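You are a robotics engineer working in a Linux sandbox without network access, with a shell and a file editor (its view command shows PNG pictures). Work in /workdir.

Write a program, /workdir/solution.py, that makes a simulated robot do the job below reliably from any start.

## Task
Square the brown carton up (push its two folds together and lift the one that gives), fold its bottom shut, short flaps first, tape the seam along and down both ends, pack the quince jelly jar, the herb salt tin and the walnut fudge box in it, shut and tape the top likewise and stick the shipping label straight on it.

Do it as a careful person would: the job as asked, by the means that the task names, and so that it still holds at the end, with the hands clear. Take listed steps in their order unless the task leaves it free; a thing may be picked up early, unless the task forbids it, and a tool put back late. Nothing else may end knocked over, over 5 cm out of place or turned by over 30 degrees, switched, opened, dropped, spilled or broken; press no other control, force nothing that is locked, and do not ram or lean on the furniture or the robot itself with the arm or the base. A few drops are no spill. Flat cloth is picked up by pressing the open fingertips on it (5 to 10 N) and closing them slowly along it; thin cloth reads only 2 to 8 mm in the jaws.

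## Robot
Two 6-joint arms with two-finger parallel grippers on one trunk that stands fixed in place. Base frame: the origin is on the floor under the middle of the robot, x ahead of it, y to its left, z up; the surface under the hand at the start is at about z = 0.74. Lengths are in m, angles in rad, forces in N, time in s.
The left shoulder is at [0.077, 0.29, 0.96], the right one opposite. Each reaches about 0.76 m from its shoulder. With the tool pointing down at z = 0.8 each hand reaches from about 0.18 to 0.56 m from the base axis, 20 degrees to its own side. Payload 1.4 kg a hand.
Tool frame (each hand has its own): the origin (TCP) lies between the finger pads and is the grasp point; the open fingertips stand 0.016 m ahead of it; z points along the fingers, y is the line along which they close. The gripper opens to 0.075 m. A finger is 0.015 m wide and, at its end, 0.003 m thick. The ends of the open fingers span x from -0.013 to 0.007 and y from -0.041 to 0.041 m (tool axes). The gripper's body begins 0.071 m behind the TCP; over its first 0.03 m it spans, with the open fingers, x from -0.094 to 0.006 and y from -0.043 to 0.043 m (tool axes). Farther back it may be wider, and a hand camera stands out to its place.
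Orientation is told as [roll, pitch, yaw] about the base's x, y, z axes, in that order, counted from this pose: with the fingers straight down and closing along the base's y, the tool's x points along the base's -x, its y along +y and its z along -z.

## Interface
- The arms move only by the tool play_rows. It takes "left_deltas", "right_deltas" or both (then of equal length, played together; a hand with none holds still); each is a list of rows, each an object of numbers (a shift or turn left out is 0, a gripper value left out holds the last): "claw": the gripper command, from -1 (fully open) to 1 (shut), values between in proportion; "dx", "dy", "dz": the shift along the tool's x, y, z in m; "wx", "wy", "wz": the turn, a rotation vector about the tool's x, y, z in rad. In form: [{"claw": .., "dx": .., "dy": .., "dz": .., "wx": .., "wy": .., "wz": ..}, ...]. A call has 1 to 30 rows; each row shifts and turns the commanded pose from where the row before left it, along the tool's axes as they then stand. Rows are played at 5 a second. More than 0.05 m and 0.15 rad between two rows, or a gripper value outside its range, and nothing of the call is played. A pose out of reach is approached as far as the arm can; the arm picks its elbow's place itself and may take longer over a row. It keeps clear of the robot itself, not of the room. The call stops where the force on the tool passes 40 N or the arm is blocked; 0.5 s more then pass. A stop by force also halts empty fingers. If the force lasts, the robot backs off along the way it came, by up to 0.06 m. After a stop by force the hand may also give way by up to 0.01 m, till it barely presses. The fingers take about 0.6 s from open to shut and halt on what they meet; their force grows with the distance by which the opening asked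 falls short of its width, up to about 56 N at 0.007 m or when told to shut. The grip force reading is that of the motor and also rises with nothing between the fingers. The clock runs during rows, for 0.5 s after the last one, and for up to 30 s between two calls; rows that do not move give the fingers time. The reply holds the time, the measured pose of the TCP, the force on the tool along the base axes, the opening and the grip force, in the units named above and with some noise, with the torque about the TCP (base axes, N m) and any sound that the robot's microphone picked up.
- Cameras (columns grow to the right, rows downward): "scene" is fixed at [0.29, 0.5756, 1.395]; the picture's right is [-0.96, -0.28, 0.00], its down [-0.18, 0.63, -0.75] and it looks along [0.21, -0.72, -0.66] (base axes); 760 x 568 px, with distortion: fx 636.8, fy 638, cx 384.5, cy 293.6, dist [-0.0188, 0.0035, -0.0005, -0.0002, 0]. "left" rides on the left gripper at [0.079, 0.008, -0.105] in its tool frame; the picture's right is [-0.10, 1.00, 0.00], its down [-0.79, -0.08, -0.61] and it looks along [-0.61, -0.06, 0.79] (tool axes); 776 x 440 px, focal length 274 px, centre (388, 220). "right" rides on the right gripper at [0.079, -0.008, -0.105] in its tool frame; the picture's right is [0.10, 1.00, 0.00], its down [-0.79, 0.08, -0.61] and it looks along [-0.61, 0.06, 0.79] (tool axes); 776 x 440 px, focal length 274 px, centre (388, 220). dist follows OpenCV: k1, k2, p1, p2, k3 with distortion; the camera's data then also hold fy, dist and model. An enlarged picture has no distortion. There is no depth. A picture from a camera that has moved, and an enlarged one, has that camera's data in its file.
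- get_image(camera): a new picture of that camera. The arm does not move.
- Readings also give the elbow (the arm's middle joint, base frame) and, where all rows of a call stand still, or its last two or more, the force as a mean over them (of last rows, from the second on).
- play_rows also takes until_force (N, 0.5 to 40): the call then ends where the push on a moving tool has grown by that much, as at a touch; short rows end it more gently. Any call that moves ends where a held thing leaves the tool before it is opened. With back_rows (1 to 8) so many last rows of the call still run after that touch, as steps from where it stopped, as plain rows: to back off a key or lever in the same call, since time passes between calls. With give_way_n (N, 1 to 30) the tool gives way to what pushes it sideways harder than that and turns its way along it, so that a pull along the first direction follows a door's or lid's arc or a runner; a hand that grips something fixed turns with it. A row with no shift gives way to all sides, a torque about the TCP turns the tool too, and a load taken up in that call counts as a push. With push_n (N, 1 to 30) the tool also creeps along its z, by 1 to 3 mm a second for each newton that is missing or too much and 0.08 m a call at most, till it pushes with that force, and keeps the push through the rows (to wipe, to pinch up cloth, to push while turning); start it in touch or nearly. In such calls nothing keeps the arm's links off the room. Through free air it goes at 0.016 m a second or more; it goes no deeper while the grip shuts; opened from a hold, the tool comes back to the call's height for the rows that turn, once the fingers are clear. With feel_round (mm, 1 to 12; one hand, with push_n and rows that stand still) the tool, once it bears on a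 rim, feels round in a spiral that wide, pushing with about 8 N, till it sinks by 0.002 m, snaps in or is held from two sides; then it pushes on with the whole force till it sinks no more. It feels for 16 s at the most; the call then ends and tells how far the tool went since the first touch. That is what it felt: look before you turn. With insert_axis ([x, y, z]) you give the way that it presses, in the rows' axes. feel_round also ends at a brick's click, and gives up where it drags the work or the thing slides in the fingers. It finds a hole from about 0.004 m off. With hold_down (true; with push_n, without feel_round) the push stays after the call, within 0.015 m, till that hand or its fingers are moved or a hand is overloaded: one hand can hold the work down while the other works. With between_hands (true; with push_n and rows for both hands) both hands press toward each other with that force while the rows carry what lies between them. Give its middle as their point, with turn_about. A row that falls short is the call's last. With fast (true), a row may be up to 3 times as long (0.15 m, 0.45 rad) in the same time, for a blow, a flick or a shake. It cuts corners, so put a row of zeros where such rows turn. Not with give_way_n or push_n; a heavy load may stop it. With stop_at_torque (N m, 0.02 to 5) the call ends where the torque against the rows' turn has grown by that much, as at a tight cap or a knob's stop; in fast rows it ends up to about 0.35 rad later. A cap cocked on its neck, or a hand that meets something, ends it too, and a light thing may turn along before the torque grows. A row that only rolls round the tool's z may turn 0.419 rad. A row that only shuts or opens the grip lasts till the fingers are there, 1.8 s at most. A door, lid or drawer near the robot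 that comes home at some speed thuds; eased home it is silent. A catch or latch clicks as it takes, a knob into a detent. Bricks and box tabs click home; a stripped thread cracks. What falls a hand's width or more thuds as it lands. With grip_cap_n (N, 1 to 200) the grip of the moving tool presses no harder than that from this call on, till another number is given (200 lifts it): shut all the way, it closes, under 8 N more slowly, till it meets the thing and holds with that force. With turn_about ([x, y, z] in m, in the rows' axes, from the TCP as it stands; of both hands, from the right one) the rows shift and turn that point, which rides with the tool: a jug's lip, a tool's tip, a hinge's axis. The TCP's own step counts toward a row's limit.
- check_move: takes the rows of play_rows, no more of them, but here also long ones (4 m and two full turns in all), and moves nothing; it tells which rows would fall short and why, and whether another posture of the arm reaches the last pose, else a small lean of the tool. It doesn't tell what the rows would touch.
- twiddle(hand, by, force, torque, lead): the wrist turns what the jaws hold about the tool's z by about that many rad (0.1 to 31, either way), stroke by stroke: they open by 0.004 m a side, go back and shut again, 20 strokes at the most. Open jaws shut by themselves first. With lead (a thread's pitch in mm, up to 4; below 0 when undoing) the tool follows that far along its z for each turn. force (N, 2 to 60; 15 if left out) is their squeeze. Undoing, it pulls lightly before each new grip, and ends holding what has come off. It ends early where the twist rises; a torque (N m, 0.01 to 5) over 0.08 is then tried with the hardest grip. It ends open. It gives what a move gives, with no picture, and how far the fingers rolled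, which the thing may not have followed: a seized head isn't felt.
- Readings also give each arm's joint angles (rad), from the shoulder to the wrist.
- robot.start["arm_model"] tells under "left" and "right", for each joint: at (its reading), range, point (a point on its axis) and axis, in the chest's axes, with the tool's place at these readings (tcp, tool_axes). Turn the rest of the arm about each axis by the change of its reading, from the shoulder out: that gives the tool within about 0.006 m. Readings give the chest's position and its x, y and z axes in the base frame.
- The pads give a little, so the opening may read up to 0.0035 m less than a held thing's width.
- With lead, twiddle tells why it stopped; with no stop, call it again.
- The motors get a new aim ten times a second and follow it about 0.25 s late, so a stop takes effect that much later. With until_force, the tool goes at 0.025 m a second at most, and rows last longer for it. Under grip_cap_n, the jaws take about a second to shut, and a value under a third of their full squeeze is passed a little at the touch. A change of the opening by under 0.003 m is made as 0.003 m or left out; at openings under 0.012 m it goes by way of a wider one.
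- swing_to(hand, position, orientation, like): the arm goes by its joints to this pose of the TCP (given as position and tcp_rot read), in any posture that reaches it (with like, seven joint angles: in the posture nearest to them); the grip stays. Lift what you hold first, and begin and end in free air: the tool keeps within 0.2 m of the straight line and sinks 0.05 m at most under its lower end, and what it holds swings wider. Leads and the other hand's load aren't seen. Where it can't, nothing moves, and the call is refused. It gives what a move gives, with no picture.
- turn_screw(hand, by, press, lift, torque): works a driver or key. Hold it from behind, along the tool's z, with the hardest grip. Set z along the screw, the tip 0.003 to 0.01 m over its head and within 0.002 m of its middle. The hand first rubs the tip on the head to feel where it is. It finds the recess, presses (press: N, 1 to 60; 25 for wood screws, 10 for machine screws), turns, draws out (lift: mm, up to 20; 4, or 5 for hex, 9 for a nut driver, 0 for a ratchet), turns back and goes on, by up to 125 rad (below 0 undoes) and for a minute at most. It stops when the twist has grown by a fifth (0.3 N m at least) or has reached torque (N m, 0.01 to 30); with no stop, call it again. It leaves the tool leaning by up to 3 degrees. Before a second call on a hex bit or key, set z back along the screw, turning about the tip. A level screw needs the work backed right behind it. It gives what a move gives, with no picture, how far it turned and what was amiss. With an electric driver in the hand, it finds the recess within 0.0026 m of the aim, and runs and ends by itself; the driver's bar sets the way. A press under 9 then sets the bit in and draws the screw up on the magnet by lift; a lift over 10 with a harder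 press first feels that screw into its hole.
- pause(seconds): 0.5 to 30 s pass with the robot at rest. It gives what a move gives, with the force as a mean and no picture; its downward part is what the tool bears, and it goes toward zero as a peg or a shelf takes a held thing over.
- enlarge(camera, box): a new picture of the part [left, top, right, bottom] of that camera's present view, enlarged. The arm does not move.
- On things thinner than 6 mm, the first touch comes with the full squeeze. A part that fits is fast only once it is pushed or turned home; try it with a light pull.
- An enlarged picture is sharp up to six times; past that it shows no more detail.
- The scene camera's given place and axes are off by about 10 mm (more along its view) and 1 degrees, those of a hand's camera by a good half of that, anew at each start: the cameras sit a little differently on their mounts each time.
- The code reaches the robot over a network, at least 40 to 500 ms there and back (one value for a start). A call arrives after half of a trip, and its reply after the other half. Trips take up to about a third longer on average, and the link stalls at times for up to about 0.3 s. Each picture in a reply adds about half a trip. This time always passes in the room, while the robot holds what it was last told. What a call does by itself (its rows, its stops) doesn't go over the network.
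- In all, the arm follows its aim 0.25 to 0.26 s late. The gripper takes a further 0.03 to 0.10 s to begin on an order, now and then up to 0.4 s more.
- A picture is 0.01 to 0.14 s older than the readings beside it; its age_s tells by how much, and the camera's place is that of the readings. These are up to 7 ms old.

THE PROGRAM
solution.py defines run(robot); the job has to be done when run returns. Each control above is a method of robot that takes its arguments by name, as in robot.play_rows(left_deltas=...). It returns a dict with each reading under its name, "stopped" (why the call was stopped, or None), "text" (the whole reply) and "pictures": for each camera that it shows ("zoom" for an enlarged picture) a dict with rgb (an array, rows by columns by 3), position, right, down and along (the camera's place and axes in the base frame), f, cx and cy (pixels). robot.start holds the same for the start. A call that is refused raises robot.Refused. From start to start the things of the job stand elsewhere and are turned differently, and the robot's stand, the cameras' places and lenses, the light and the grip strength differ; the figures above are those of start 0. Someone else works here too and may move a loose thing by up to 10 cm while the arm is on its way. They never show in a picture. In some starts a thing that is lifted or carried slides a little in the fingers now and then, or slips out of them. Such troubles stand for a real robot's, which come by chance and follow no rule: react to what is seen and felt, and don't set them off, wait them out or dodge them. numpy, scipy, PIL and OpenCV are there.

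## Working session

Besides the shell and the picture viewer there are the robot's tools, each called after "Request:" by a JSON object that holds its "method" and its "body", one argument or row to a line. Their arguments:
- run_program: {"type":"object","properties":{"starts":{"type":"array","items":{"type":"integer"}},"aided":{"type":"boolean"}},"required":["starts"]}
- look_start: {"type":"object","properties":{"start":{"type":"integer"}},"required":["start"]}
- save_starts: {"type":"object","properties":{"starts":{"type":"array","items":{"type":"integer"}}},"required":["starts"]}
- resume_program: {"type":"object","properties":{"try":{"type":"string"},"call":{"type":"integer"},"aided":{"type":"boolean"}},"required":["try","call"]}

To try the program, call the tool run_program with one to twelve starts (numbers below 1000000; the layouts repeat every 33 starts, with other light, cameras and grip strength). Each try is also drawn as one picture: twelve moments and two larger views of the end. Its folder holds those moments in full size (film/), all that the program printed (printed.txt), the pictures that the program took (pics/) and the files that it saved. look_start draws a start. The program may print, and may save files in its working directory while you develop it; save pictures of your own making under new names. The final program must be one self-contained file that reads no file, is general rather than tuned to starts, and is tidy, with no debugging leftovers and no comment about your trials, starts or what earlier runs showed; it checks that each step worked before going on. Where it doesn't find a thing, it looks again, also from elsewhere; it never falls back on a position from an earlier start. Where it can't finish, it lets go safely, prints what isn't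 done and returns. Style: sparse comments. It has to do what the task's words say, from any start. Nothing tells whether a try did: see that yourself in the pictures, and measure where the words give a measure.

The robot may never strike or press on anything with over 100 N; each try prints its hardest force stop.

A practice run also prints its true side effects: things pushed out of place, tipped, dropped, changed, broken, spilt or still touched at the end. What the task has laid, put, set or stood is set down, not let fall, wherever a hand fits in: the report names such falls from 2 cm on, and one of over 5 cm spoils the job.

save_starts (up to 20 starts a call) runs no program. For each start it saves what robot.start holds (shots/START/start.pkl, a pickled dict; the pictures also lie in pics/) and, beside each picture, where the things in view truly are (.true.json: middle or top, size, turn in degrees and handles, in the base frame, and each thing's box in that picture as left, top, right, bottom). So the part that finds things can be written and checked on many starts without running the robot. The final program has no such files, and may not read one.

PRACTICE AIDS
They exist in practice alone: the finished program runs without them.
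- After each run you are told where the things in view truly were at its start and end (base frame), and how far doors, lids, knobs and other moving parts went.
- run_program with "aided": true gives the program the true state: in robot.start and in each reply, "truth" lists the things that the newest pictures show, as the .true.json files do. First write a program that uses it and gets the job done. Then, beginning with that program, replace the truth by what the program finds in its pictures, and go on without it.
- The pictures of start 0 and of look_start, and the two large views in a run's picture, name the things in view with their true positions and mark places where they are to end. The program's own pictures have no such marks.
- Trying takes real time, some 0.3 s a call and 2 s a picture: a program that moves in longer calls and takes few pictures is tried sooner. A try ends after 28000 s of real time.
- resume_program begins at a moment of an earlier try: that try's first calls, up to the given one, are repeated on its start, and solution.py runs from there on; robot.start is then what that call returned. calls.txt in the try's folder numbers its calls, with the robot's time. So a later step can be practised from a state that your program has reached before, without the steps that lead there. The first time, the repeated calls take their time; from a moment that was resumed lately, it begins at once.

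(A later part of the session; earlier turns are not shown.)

```bash
cd /workdir && ls src tmp | head -150 && wc -l src/*.py
```

```text
src:
a_geom.py
b_arm.py
c_rig.py
d_things.py
e_camera.py
f_survey.py
g_seeing.py
h_carton.py
i_shut.py
j_pack.py
k_tape.py
l_label.py
m_job.py

tmp:
D075.pkl
a.png
b.png
ba.py
build.py
built.py
built_088.py
built_101.py
built_104.py
built_108.py
built_113.py
c1.py
c2.py
c2_082_start1.pkl
c2_082_start8.pkl
c2_082_start9.pkl
c3.py
c4.py
c4_080_start5.pkl
c4_081_start12.pkl
c4_082_start1.pkl
c4_082_start11.pkl
c4_082_start4.pkl
c4_082_start6.pkl
c4_082_start8.pkl
c4_082_start9.pkl
c5.pkl
c5.py
c6.py
cal_10.pkl
cal_23.pkl
cal_24.pkl
cal_3.pkl
carve.py
carve2.py
d1.txt
d2.txt
dall.py
dall_a.txt
dry.sh
e1.py
e100.py
e101.py
e102.py
e110.py
e111.py
e112.py
e2.py
e3.py
e4.py
e80.py
e81.py
e84.py
e85.py
e86.py
e90.py
e91.py
e92.py
e93.py
e99.py
ed.py
edge_rows.npy
ends.py
f.sh
fit.py
free_10.pkl
free_23.pkl
free_24.pkl
free_3.pkl
g1.py
g10.png
g23.png
g24.png
g3.png
h1.py
h2.py
k.py
k1.py
k2.py
k3.py
k4.py
l2.py
lab_bak5.py
lab_solution.py
lay.py
lay2.py
layouts33.pkl
lg.py
load.log
m.png
m1.png
m2.png
mont.py
o1.py
o1.txt
o11.txt
o2.py
o2.txt
o5.txt
p1.py
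p2.py
p3.py
p4.py
p5.py
p5a.txt
p5b.txt
p6.py
p7.py
pics.py
s1.py
s2.py
s3.py
s4.py
s5.py
s6.py
s7.py
showsee.py
src_bak1
src_bak10
src_bak11
src_bak12
src_bak13
src_bak14
src_bak15
src_bak16
src_bak17
src_bak18
src_bak19
src_bak2
src_bak20
src_bak3
src_bak4
src_bak5
src_bak6
   163 src/a_geom.py
   301 src/b_arm.py
   309 src/c_rig.py
   105 src/d_things.py
   175 src/e_camera.py
   151 src/f_survey.py
   167 src/g_seeing.py
   458 src/h_carton.py
   164 src/i_shut.py
   204 src/j_pack.py
   247 src/k_tape.py
   109 src/l_label.py
   303 src/m_job.py
  2856 total
```

```bash
cd /workdir && cat src/h_carton.py
```

```text
# ---------------------------------------------------------------- squaring up and moving the carton

SPOT = {False: (0.439, -0.176, rad(135)), True: (0.485, -0.203, rad(133))}
SQUARED, TURNED = (0.42, -0.156, rad(124)), (0.425, -0.18, rad(112))
PAD = np.array([.003, -OPEN / 2, .011])
EDGE = EY * (CREASE['front'] + FLAP)
SPLAY = rad(-18)


def beyond_tips(width):
    points = hand_points(width)
    return points[points[:, 2] < -0.012]


def touch_options(point, R, *turns):
    options, cost = variants(R, *turns)
    return pose(options, -options @ point), cost


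def on_fold(angle, out=0.0, up=0.0):
    """Where a pad lies on the right wall, next to the fold that gives, in the carton's frame."""
    lean = rad(np.interp(angle, [50, 100], [40, 22]))
    W = Carton(np.eye(4), rad(angle)).wall('right')[0]
    point = apply(W, [np.interp(angle, [15, 50], [.1415, .1285]), -.072, -CARD]) + [out, 0, up]
    return pose(axes([-np.sin(lean), 0, -np.cos(lean)], -EY), point)


def on_strip(y, z):
    return shift([.022, y, z])


@cache
def pin_options():
    """Ways to pin the lower flap with which the upper flaps swing past the hand, and their costs."""
    pins, cost = touch_options(TIP, axes([.4, .7, -1], -EX), (EX, 4), ([0, .85, .53], 18), (EZ, 12))
    P = apply(shift([.025, -.124, .005]) @ pins, beyond_tips(0))
    flaps = [Carton(np.eye(4), rad(angle)).solids()[str(flap)]
             for angle in range(20, 104, 2) for flap in (BACK, SHORTS[1])]
    free = np.min([distance(flap, P) for flap in flaps], (0, 2)) > 0.0035
    return pins[free], cost[free]


def plan_opening(rig, C):
    """How the left hand pins the lower flap and the right one lifts the fold, and the merit of that."""
    solids, (pins, cost) = rig.solids(without=rig.movable), pin_options()
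    strip, push = C @ on_strip(-.117, .004), C[:3, :3] @ [0, 2, -8]
    stages = [(strip, solids, push), (C @ on_strip(-.145, .03), solids)]
    k, merit = rig['left'].best_of(pins, stages, beyond_tips(0), cost)
    if merit < 0.1:
        return None, None, merit
    solids.update(rig['left'].solids(strip @ pins[k], 0, push))
    pads, cost = touch_options(PAD, np.eye(3), (EY, 55), (EZ, 14), (EX, 7))
    stages = [(C @ on_fold(*p), solids) for p in ((2, .01, .035), (2, .014), (18,), (50,), (48, .02, .04), (103,))]
    j, other = rig['right'].best_of(pads, stages, beyond_tips(OPEN), cost)
    return pins[k], pads[j], min(merit, other)


def plan_slide(rig, C, D):
    """The two hands' poses against the flat carton's folds, in its frame, and their merit."""
    holds, merit = {}, 1
    for hand, x in (('left', -.111), ('right', .256)):
        options, cost = touch_options(TIP, axes([-SIDE[hand] * .25, 0, -1], -EY), (EY, 10), (EX, 45), (EZ, 20))
        stages = [(T @ shift([x + SIDE[hand] * .008, 0, up]),
                   rig.solids(None, rig.movable, flat=Carton(T, FLAT).solids()))
                  for T, up in ((C, .04), (C, 0), (D, 0))]
        k, own = rig[hand].best_of(options, stages, beyond_tips(0), cost, 0.015)
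        holds[hand], merit = shift([x, 0, .002]) @ options[k], min(merit, own)
    return holds, merit


def end_on(C):
    """The turn that a flat carton needs if its folds do not lie to the robot's left and right, else 0."""
    askew = wrap(heading(C[:3, 0]) + np.pi / 2)
    return (np.clip(askew, -0.25, 0.25) - askew) * (abs(askew) > 0.65)


def flat_goal(rig):
    """The nearest place for the flat carton at which it can be opened and stood up."""
    C = rig.carton.frame
    about = end_on(C)
    x, y, turn = grid(np.arange(-2, 5) * .025, np.arange(-4, 2) * .03, rad([-30, -20, -10, 0, 10, 20]))
    costs = np.hypot(np.hypot(x, y), turn * 0.25) * 3
    rim = shell([-.11, -.127, .005], [.255, .127, .005], .03)
    best = (-9, None)
    for k in np.argsort(costs):
        D = shift([x[k], y[k], 0]) @ C @ shift(EX * .07) @ pose(rz(about + turn[k])) @ shift(-EX * .07)
        moved = costs[k] or about
        worth = 0.6 if moved else 1
        if best[0] >= min(worth - costs[k], 0.35):
            break
        if moved and (rig.on_table(apply(D, [[.022, -.14, 0], [.26, -.072, 0]])).min() < 0.005 or
                      rig.room(apply(D, rim), rig.movable).min() < 0.02):
            continue
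        merit = plan_opening(rig, D)[2]
        if merit > max(0.1, best[0] + costs[k]):
            merit = min(merit, plan_standing(rig, Carton(D, rad(45)))[0],
                        plan_slide(rig, C, D)[1] if moved and not about else 1)
        if merit > 0.1:
            best = max(best, (min(merit, worth) - costs[k], D), key=lambda pair: pair[0])
    need(best[1] is not None, 'the flat carton lies out of reach')
    return best[1]


def slide_flat(rig, D):
    C = rig.carton.frame
    holds, merit = plan_slide(rig, C, D)
    need(merit > 0.1, 'the flat carton cannot be slid')

    def both(T, out=0.0, up=0.0):
        return {hand: T @ shift([SIDE[hand] * out, 0, up]) @ holds[hand] for hand in HANDS}

    def squeeze(T, force, down):
        return {hand: T[:3, :3] @ [-SIDE[hand] * force, 0, -down] for hand in HANDS}

    rig.travel(**both(C, .01, .04), jaws=dict.fromkeys(HANDS, 0))
    C = rig.confirm(0.015).frame
    rig.settle(*HANDS)
    rig.expect(*(Carton(D, angle) for angle in sorted({FLAT, rig.carton.angle})))
    rig.move(**both(C, .01), step=.015, pushes=squeeze(C, 0, 1.5))
    for hand in HANDS:
        holds[hand] = raised(holds[hand], rig[hand].now()[2, 3] - rig[hand].aim[2, 3])
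    rig.move(**both(C), step=.005, pushes=squeeze(C, 3.5, 1.5))
    rig.press(**squeeze(C, 3.5, .7))  # pressed down harder, the fingertips would jam on the table
    rig.debug('squeezed')
    rig.move(**both(D), step=.01, turn=.03, pushes=squeeze(D, 3.5, .7))
    rig.debug('slid')
    rig.move(**both(D, .01), step=.01, pushes=squeeze(D, 0, 0))
    rig.move(**both(D, .01, .05))
    rig.review()


def twist_flat(rig, D):
    """Two fingertips, pressed on the flat carton, turn it toward the frame D and draw it along."""
    C, H = rig.carton.frame, {}
    way = inv(C) @ between(C, D, min(1, 1 / gap(C, D)[1]))
    way = np.array([between(np.eye(4), way, part) for part in np.linspace(0, 1, 5)])
    across, frames = (C @ way[2])[1, :3], [raised(C, .04), C, C @ way[-1]]
    for hand in HANDS:
        point, lean = shift([.07, 0, .01] - SIDE[hand] * 0.1 * across), unit(SIDE[hand] * 0.3 * across - EZ)
        stages = [(T @ point, {**rig.solids(without=['carton']), **(rig['left'].solids(T @ H['left'], 0) if H else {})})
                  for T in frames]
        H[hand] = point @ rig[hand].choose('turn the flat carton', stages, lambda R: np.arccos(R[:, :, 2] @ lean) * 2)

    def both(T):
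        return {hand: T @ H[hand] for hand in HANDS}

    rig.travel(**both(frames[0]), jaws=dict.fromkeys(HANDS, 0))
    C = rig.confirm(0.015).frame
    rig.expect(*(Carton(T, FLAT) for T in C @ way[::-1]))
    rig.move(**both(C), step=0.01)
    rig.press(**dict.fromkeys(HANDS, -EZ * 4))
    rig.debug('pressed')
    rig.together(both(C @ way[1:]), 0.008)
    rig.debug('twisted')
    rig.press(**dict.fromkeys(HANDS, 0 * EZ))
    rig.move(**both(raised(C @ way[-1], 0.04)))
    rig.travel(**REST)
    rig.review()


def pin_flap(rig, c, pin):
    """Sets the left fingertips on the strip of the lower flap that the upper one leaves bare."""
    C, ajar = c.frame, c.angle > rad(5)
    y, too_far, lowest = -.1225 if ajar else -.127, 0.0, 0.0035
    for _ in range(8):
        rig.move(left=C @ on_strip(y - .008, .02) @ pin, pushes={'left': 0 * EZ}, step=.015)
        rig.move(left=[C @ on_strip(y - .001, .011) @ pin, C @ on_strip(y, .004) @ pin], step=.005)
        rig.press(left=C[:3, :3] @ [0, 1, -3])
        T = rig['left'].now()
        miss = 0 if ajar else short_of_flap(rig.view('left'), C, apply(T, FINGER_ENDS.mean(0))) - 0.0034
        rig.debug(f'pin {y:.4f} {miss:.4f}')
        height = apply(inv(C) @ T, TIP)[2]
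        lowest = min(lowest, height)
        if height > lowest + 0.0055:  # on top of the upper flap
            too_far, y = y, y - np.clip(-0.7 * miss, 0.002, 0.01)
        elif abs(miss) < 0.002 or (miss < 0.0042 and too_far - y < 0.0026):
            rig.press(left=C[:3, :3] @ [0, 3, -8])
            return
        else:
            y = min(y + np.clip(0.7 * miss, -0.008, 0.008), too_far - 0.002 if miss < 0.0042 else 0)
    raise Failed('the lower flap cannot be pinned')


def open_up(rig):
    """Pins the lower flap, pushes the right fold toward the left one and lifts it till the walls give."""
    c, first = rig.carton, np.degrees(rig.carton.angle)
    pin, pad, merit = plan_opening(rig, c.frame)
    need(merit > 0.1, 'the flat carton lies out of reach')
    rig['right'].point = PAD
    rig.travel(left=c.frame @ on_strip(-.145, .035) @ pin, right=c.frame @ on_fold(first, .01, .035) @ pad,
               jaws={'left': 0, 'right': OPEN})
    C = rig.confirm(0.015).frame
    pin_flap(rig, rig.carton, pin)
    pinned_at = rig['left'].now()

    def fold(places, step, push=(0, 0, 0)):
        rig.move(right=[C @ on_fold(*np.atleast_1d(place)) @ pad for place in places], step=step, turn=.1,
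                 pushes={'right': C[:3, :3] @ push})

    rig.expect(*(Carton(C, angle) for angle in (rad(45), FLAT, rad(10), rad(25))))
    fold([(first, .016, .015)], .01)
    rig.settle('right')
    fold([(first, .014)], .01, (0, 0, -2.5 * (first < 5)))
    fold([(first, .002)], .005, (-3.5, -.7, -2))
    rig.debug('touch')
    angle = first
    for last in [stop for stop in (18, 36, 58, 103) if stop > first + 5]:
        fold(np.arange(angle + 1, last + 1), *((.008, (-4, -.8, 1)) if angle == first else (.02, (-1.5, -.7, 0))))
        rig.debug(f"{last} {gap(rig['left'].now(), pinned_at)[0]:.4f} {gap(rig['right'].now(), rig['right'].aim)[0]:.4f}")
        angle = last
        held = gap(rig['left'].now(), pinned_at)[0] < 0.011 and gap(rig['right'].now(), rig['right'].aim)[0] < 0.024
        if not held:
            break
    rest = 48 if held and angle > 90 else first
    fold([*((t, .004) for t in np.linspace(angle * 0.92, rest, 7)), (rest, .025, .01), (rest, .025, .05)], .025)
    rig.debug('eased')
    rig.press(left=0 * EZ)
    rig.move(left=C @ on_strip(-.155, .04) @ pin)
    rig.debug('unpinned')
    rig['right'].point = TIP
    rig.believe(rig.outcomes[0])
    rig.travel(left=REST['left'])
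    rig.review()


def slanted(slant, side):
    """The tool's axes with the jaws astride a flap, coming in over its free edge at a slant."""
    z = np.c_[np.sin(rad(slant)), -np.cos(rad(slant)), 0 * slant]
    y = side[:, None] * EZ
    return np.stack([np.cross(y, z), y, z], -1)


def pinches(slants, places, depth):
    """Ways to take a flap by its faces, in the flap's frame, with the slant and the place of each."""
    slant, place, side = grid(slants, places, (-1, 1))
    tips = np.c_[place, 0 * place + FLAP - depth, 0 * place]
    holds = pose(slanted(slant, side), tips) @ shift(-TIP)
    card = apply(inv(holds), shell([-.1, 0, 0], [.1, FLAP, 0], .01))
    free = np.min([distance(solid, card) for solid in palm_solids(np.eye(4), -.066)], (0, 2)) > 0.006
    return holds[free], slant[free], place[free]


def pinched(rig, *hands):
    need(min(rig[hand].width for hand in hands) > 0.0008, 'a flap is not between the fingers')


def tilted(E, degrees):
    """The carton's frame when it is tilted about the far edge of its lowest flap, which lies at E."""
    return E @ pose(rx(-rad(degrees))) @ shift(-EDGE)


def astride(F, degrees, aside):
    """A flap's frame, tipped outward about its free edge and shifted to its outer side."""
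    return F @ shift(EY * FLAP) @ pose(rx(-rad(degrees))) @ shift([0, -FLAP, -aside])


def rising(c, lift, askew):
    """The states of the half-open carton on its way from lying to standing at the work spot."""
    goal = standing(*np.add(SPOT[False], [0, 0, rad(askew)]), c.angle)
    first, last = c.frame @ shift(EDGE), goal.frame @ shift(EDGE) @ pose(rx(np.pi / 2))
    way = [(0, 34, 0, .5), (.05, 38, .6, 1), (.25, 45, 1, 1), (.5, 52, 1, 1), (.75, 62, 1, 1), (1, 72, .5, 1),
           (1, 78, 0, .5), (1, 90, 0, .1)]
    return [c.but(tilted(raised(between(first, last, t), up * lift), tilt), flaps={BACK: SPLAY * hanging})
            for t, tilt, up, hanging in way]


def before_flap(c, pitch):
    return shift(EZ * .015 - c.frame[:3, 1] * .035) @ astride(c.flap(*BACK), pitch, .022)


def plan_standing(rig, c, askews=(0,)):
    """The merit of the right hand's best hold on the upper long flap, that hold, its pitch, and the carton's way."""
    holds, slant, place = pinches(range(-56, 57, 8), (-.06, -.03, 0, .03, .06), 0.035)
    around, best = rig.solids(without=rig.movable), (-9, None, None, None)
    for askew, lift, pitch in zip(*grid(askews, (.03, .06, .09), (40, 52))):
        way, extra = rising(c, lift, askew), lift + 0.005 * (pitch + askew) - 0.23
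        stages = [(T, {**around, **s.solids([BACK])})
                  for T, s in ((before_flap(c, pitch), c), *((s.flap(*BACK), s) for s in way))]
        k, merit = rig['right'].best_of(holds, stages, hand_points(.02), abs(place) * 2 + abs(slant) * .002)
        merit = min(merit, rig.room(np.vstack([s.points() for s in way]), rig.movable).min() / 0.025)
        best = max(best, (merit - extra, holds[k], pitch, way), key=lambda plan: plan[0])
        if merit > 0.7:
            break
    return best


def stand_up(rig):
    """The right hand takes the half-open carton by its upper long flap and stands it bottom up."""
    c = rig.carton
    merit, H, pitch, way = plan_standing(rig, c, (0, 20, 40))
    need(merit > -0.1, 'the right hand finds no way to stand the carton up')
    A = astride(c.flap(*BACK), pitch, .022) @ H
    rig.travel(right=before_flap(c, pitch) @ H, jaws={'right': OPEN})
    rig.confirm()
    rig.expect(way[-1], c)
    rig.move(right=A, step=.015)
    skews = np.linspace(pitch, 0, 7)
    widths = 0.035 * np.sin(rad(skews)) + 0.004
    path = [astride(c.but(tilted(c.frame @ shift(EDGE), .7 * (pitch - skew))).flap(*BACK, -rad(.3 * (pitch - skew))),
                    skew, (width - 0.004) / 2) @ H for skew, width in zip(skews, widths)]
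    rig.play({'right': [between(A, path[0], .5), path[0], path[0], *path, path[-1], path[-1]]},
             {'right': [widths[0] + .004] * 3 + [*widths[1:-1], 0]})
    pinched(rig, 'right')
    poses = [s.flap(*BACK) @ H for s in way]
    for part in (poses[1:6], poses[6:]):
        rig.move(right=part, step=.022)
    rig.settle('right', tries=1)
    rig.debug('stood')
    rig.grip('right', [.01, .03, .05], 5)
    rig.debug('let go')
    rig.move(right=raised(poses[-1], 0.012) @ shift(-EZ * 0.06))
    rig.review()


def square_up(rig, most=152):
    """Both hands take a long flap and push the two sharp folds together, past square, so that it stays square."""
    c, flaps = rig.carton, {'right': BACK, 'left': FRONT}
    holds, slant, place = pinches(range(-48, 49, 8), (-.06, -.03, 0, .03, .06), 0.035)

    def sheared(angle, up=0.006):
        s = standing(*SQUARED, rad(angle))
        return s.but(raised(s.frame, up), flaps=dict.fromkeys(flaps.values(), SPLAY))

    states = [c.but(raised(c.frame, 0.006), flaps=dict.fromkeys(flaps.values(), SPLAY)), sheared(95), sheared(most)]
    H = {}
    for hand, flap in flaps.items():
        stages = []
        for s, out in ((states[0], .04), *((s, 0) for s in states)):
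            other = rig['right'].solids(s.flap(*BACK) @ H['right'], .02) if H else {}
            stages.append((s.flap(*flap) @ shift(EY * out), {**rig.solids(carton=s.solids([flap])), **other}))
        H[hand] = holds[rig[hand].select('square the carton', holds, stages, hand_points(.02),
                                         abs(place) * 2 + abs(slant) * .002)]

    def both(states):
        return {hand: [s.flap(*flap) @ H[hand] for s in states] for hand, flap in flaps.items()}

    A = {hand: astride(c.flap(*flap), np.degrees(c.flaps.get(flap, 0) - SPLAY), 0) @ H[hand]
         for hand, flap in flaps.items()}
    rig.travel(**{hand: T @ shift(-EZ * .055) for hand, T in A.items()}, jaws=dict.fromkeys(HANDS, .06))
    rig.confirm(0.012)
    rig.expect(standing(*SQUARED, rad(88)).folded(-6, -6))
    rig.move(**A, step=.02)
    rig.together(both([states[0].but(c.frame)]), jaws=dict.fromkeys(HANDS, 0))
    rig.press(2, left=0 * EZ)
    pinched(rig, *HANDS)
    rig.together(both([states[0], *map(sheared, np.linspace(np.degrees(c.angle) + 10, most, 11))]), .02)
    rig.call('pause', seconds=4)
    rig.debug('sheared')
    rig.together(both([*map(sheared, np.linspace(most, 88, 6)), sheared(88, 0)]), .02)
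    rig.play({hand: [rig[hand].aim] * 3 for hand in HANDS}, dict.fromkeys(HANDS, .05))
    rig.move(**{hand: raised(rig[hand].aim, .012) @ shift(-EZ * .075) for hand in HANDS})
    rig.review()


def off_corner(normals):
    """A cost for each way, in the tool's axes, to press on a wall: only a pad's corner both grips and lets it swing."""
    x, _, z = normals.T
    return 0.3 * np.abs(np.arccos(z) - rad(55)) + 4 * np.maximum(0, np.maximum(x - .75, z - .72))


def turn_over(rig):
    """Two fingertips lift the carton by its ends and roll it toward its heavy, shut side."""
    c, lid = rig.carton, rig.carton.lid()
    first = lid[2, 2] > 0.5
    pivot = apply(lid, [0, 0, -.079])
    start, end = planar(*pivot[:2], heading(lid[:3, 0]), pivot[2]), planar(*TURNED, .821)
    way = [(0, pivot[2], 0, 0), (.15, .875, 10, 10), (.5, .9, 36, 36), (1, .89, 65, 65), (1, end[2, 3], 65, 90)]
    frames = [between(start, end, t) for t, *_ in way]
    frames = [raised(P, z - P[2, 3]) for P, (_, z, *_) in zip(frames, way)]
    H = {}
    for hand in HANDS:
        inward = EX * SIDE[hand]
        F = shift(-inward * (LONG / 2 + CARD))
        stages = [(start @ shift(-inward * .02) @ F, rig.solids())]
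        for P, (*_, turn, roll) in zip(frames, way):
            T = P @ pose(rx(rad(turn))) @ F
            body = c.but(P @ pose(rx(rad(roll))) @ inv(start) @ c.frame).solids()
            stages.append((T, rig.solids(carton=body), P[:3, :3] @ inward * 7))
        H[hand] = F @ rig[hand].choose('turn the carton over', stages, lambda R: off_corner(inward @ R))

    def both(P, turn, out=0.0):
        return {hand: P @ pose(rx(rad(turn)), -EX * SIDE[hand] * out) @ H[hand] for hand in HANDS}

    def squeeze(P, force, up=0.0):
        return {hand: P[:3, 0] * SIDE[hand] * force + EZ * up for hand in HANDS}

    rig.travel(**both(start, 0, .02), jaws=dict.fromkeys(HANDS, 0))
    rig.confirm()
    on_side, shut = (c.but(end @ pose(rx(rad(roll))) @ inv(start) @ c.frame) for roll in (90 * first, 0))
    rig.expect(standing(*TURNED, upright=True), on_side.resting(), shut.resting())
    rig.move(**both(start, 0, .004), step=.01)
    rig.settle(*HANDS)
    rig.move(**both(start, 0), step=.005, pushes=squeeze(start, 7))
    for P, (*_, turn, roll) in zip(frames[1:], way[1:]):
        rig.together(both(P, turn), .015, .09, pushes=squeeze(P, 7, .6 * (roll < 90)))
        rig.debug(f'turn {roll}')
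    rig.press(**squeeze(end, 0))
    rig.move(**both(end, 65, .03), step=.012)
    rig.things['carton'] = {**rig.outcomes[0].solids(), 'side': box(end, [-.11, -.11, -.1], [.11, .11, .075])}
    rig.travel(**REST)
    rig.review()


def turned_over(rig):
    """Whether the carton stands upright. Its outline is the same either way up, so the tape has to tell."""
    c = rig.carton
    if abs(c.frame[2, 1]) > 0.7:
        place = (*c.middle()[:2], heading(c.frame[:3, 0]), c.angle)
        bottom_up = standing(*place).folded(90, 90, 90)
        cover = tape_cover(rig.views, bottom_up.lid(), np.arange(-.08, .081, .01))
        if np.isfinite(cover) and c.upright() == (cover > 0.5):
            rig.believe(bottom_up if cover > 0.5 else standing(*place, True))
    return rig.carton.upright()


def at_spot(c, spot, within=0.014, degrees=4.5):
    x, y, yaw = spot
    return np.linalg.norm(c.middle()[:2] - [x, y]) < within and abs(wrap(heading(c.frame[:3, 0]) - yaw)) < rad(degrees)


def lead(rig, flaps, way):
    """A hand takes one of these long flaps, and by it leads the carton through the given states."""
    c, plans = rig.carton, []
    holds, slant, place = pinches(range(-80, 81, 8), (-.07, -.04, -.02, 0, .02, .04, .07), .03)
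    cost = abs(slant) * .003 + abs(place) * 3
    for hand, flap in (('right', BACK), ('right', FRONT), ('left', FRONT), ('left', BACK)):
        if flap in flaps:
            off = holds @ shift(-EZ * 0.045) if bend_of(c, flap) > 20 else shift(EY * 0.045) @ holds
            steps = [(c, off, []), *((s, holds, [flap]) for s in (c, *way)), (way[-1], off, [])]
            stages = [(s.flap(*flap), rig.solids(carton=s.solids(held))) for s, _, held in steps]
            k, merit = rig[hand].best_of(np.array([H for _, H, _ in steps]), stages, hand_points(.04), cost)
            plans.append((min(merit, 0.4), hand, [s.flap(*flap) @ H[k] for s, H, _ in steps]))
    merit, hand, path = max(plans, key=lambda plan: plan[0])
    need(merit > 0.1, 'no hand finds a way to take the carton by a flap')
    rig.travel(**{other_of(hand): REST[other_of(hand)]})
    rig.travel(**{hand: path[0]}, jaws={hand: 0.05})
    rig.confirm(0.012)
    rig.expect(way[-1])
    rig.move(**{hand: path[1]}, step=0.02)
    rig.settle(hand)
    rig.grip(hand, [.03, .015, .005, 0], 5)
    pinched(rig, hand)
    rig.move(**{hand: path[2:-1]}, step=0.015, turn=0.07)
    rig.settle(hand)
    rig.grip(hand, 0.04, 4)
    rig.move(**{hand: path[-1]})
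    rig.review()


def shift_carton(rig, spot):
    c = rig.carton
    goal = standing(*spot, c.angle, c.upright()).frame
    lead(rig, (FRONT, BACK), [c.but(raised(between(c.frame, goal, t), 0.003 * (t < 1))) for t in (.2, .8, 1)])


def splay(rig, flap):
    """Bends a long flap outward, off the way of the short ones."""
    lead(rig, [flap], [rig.carton.but(flaps={flap: rad(angle)}) for angle in (-12, -24, -6)])
```

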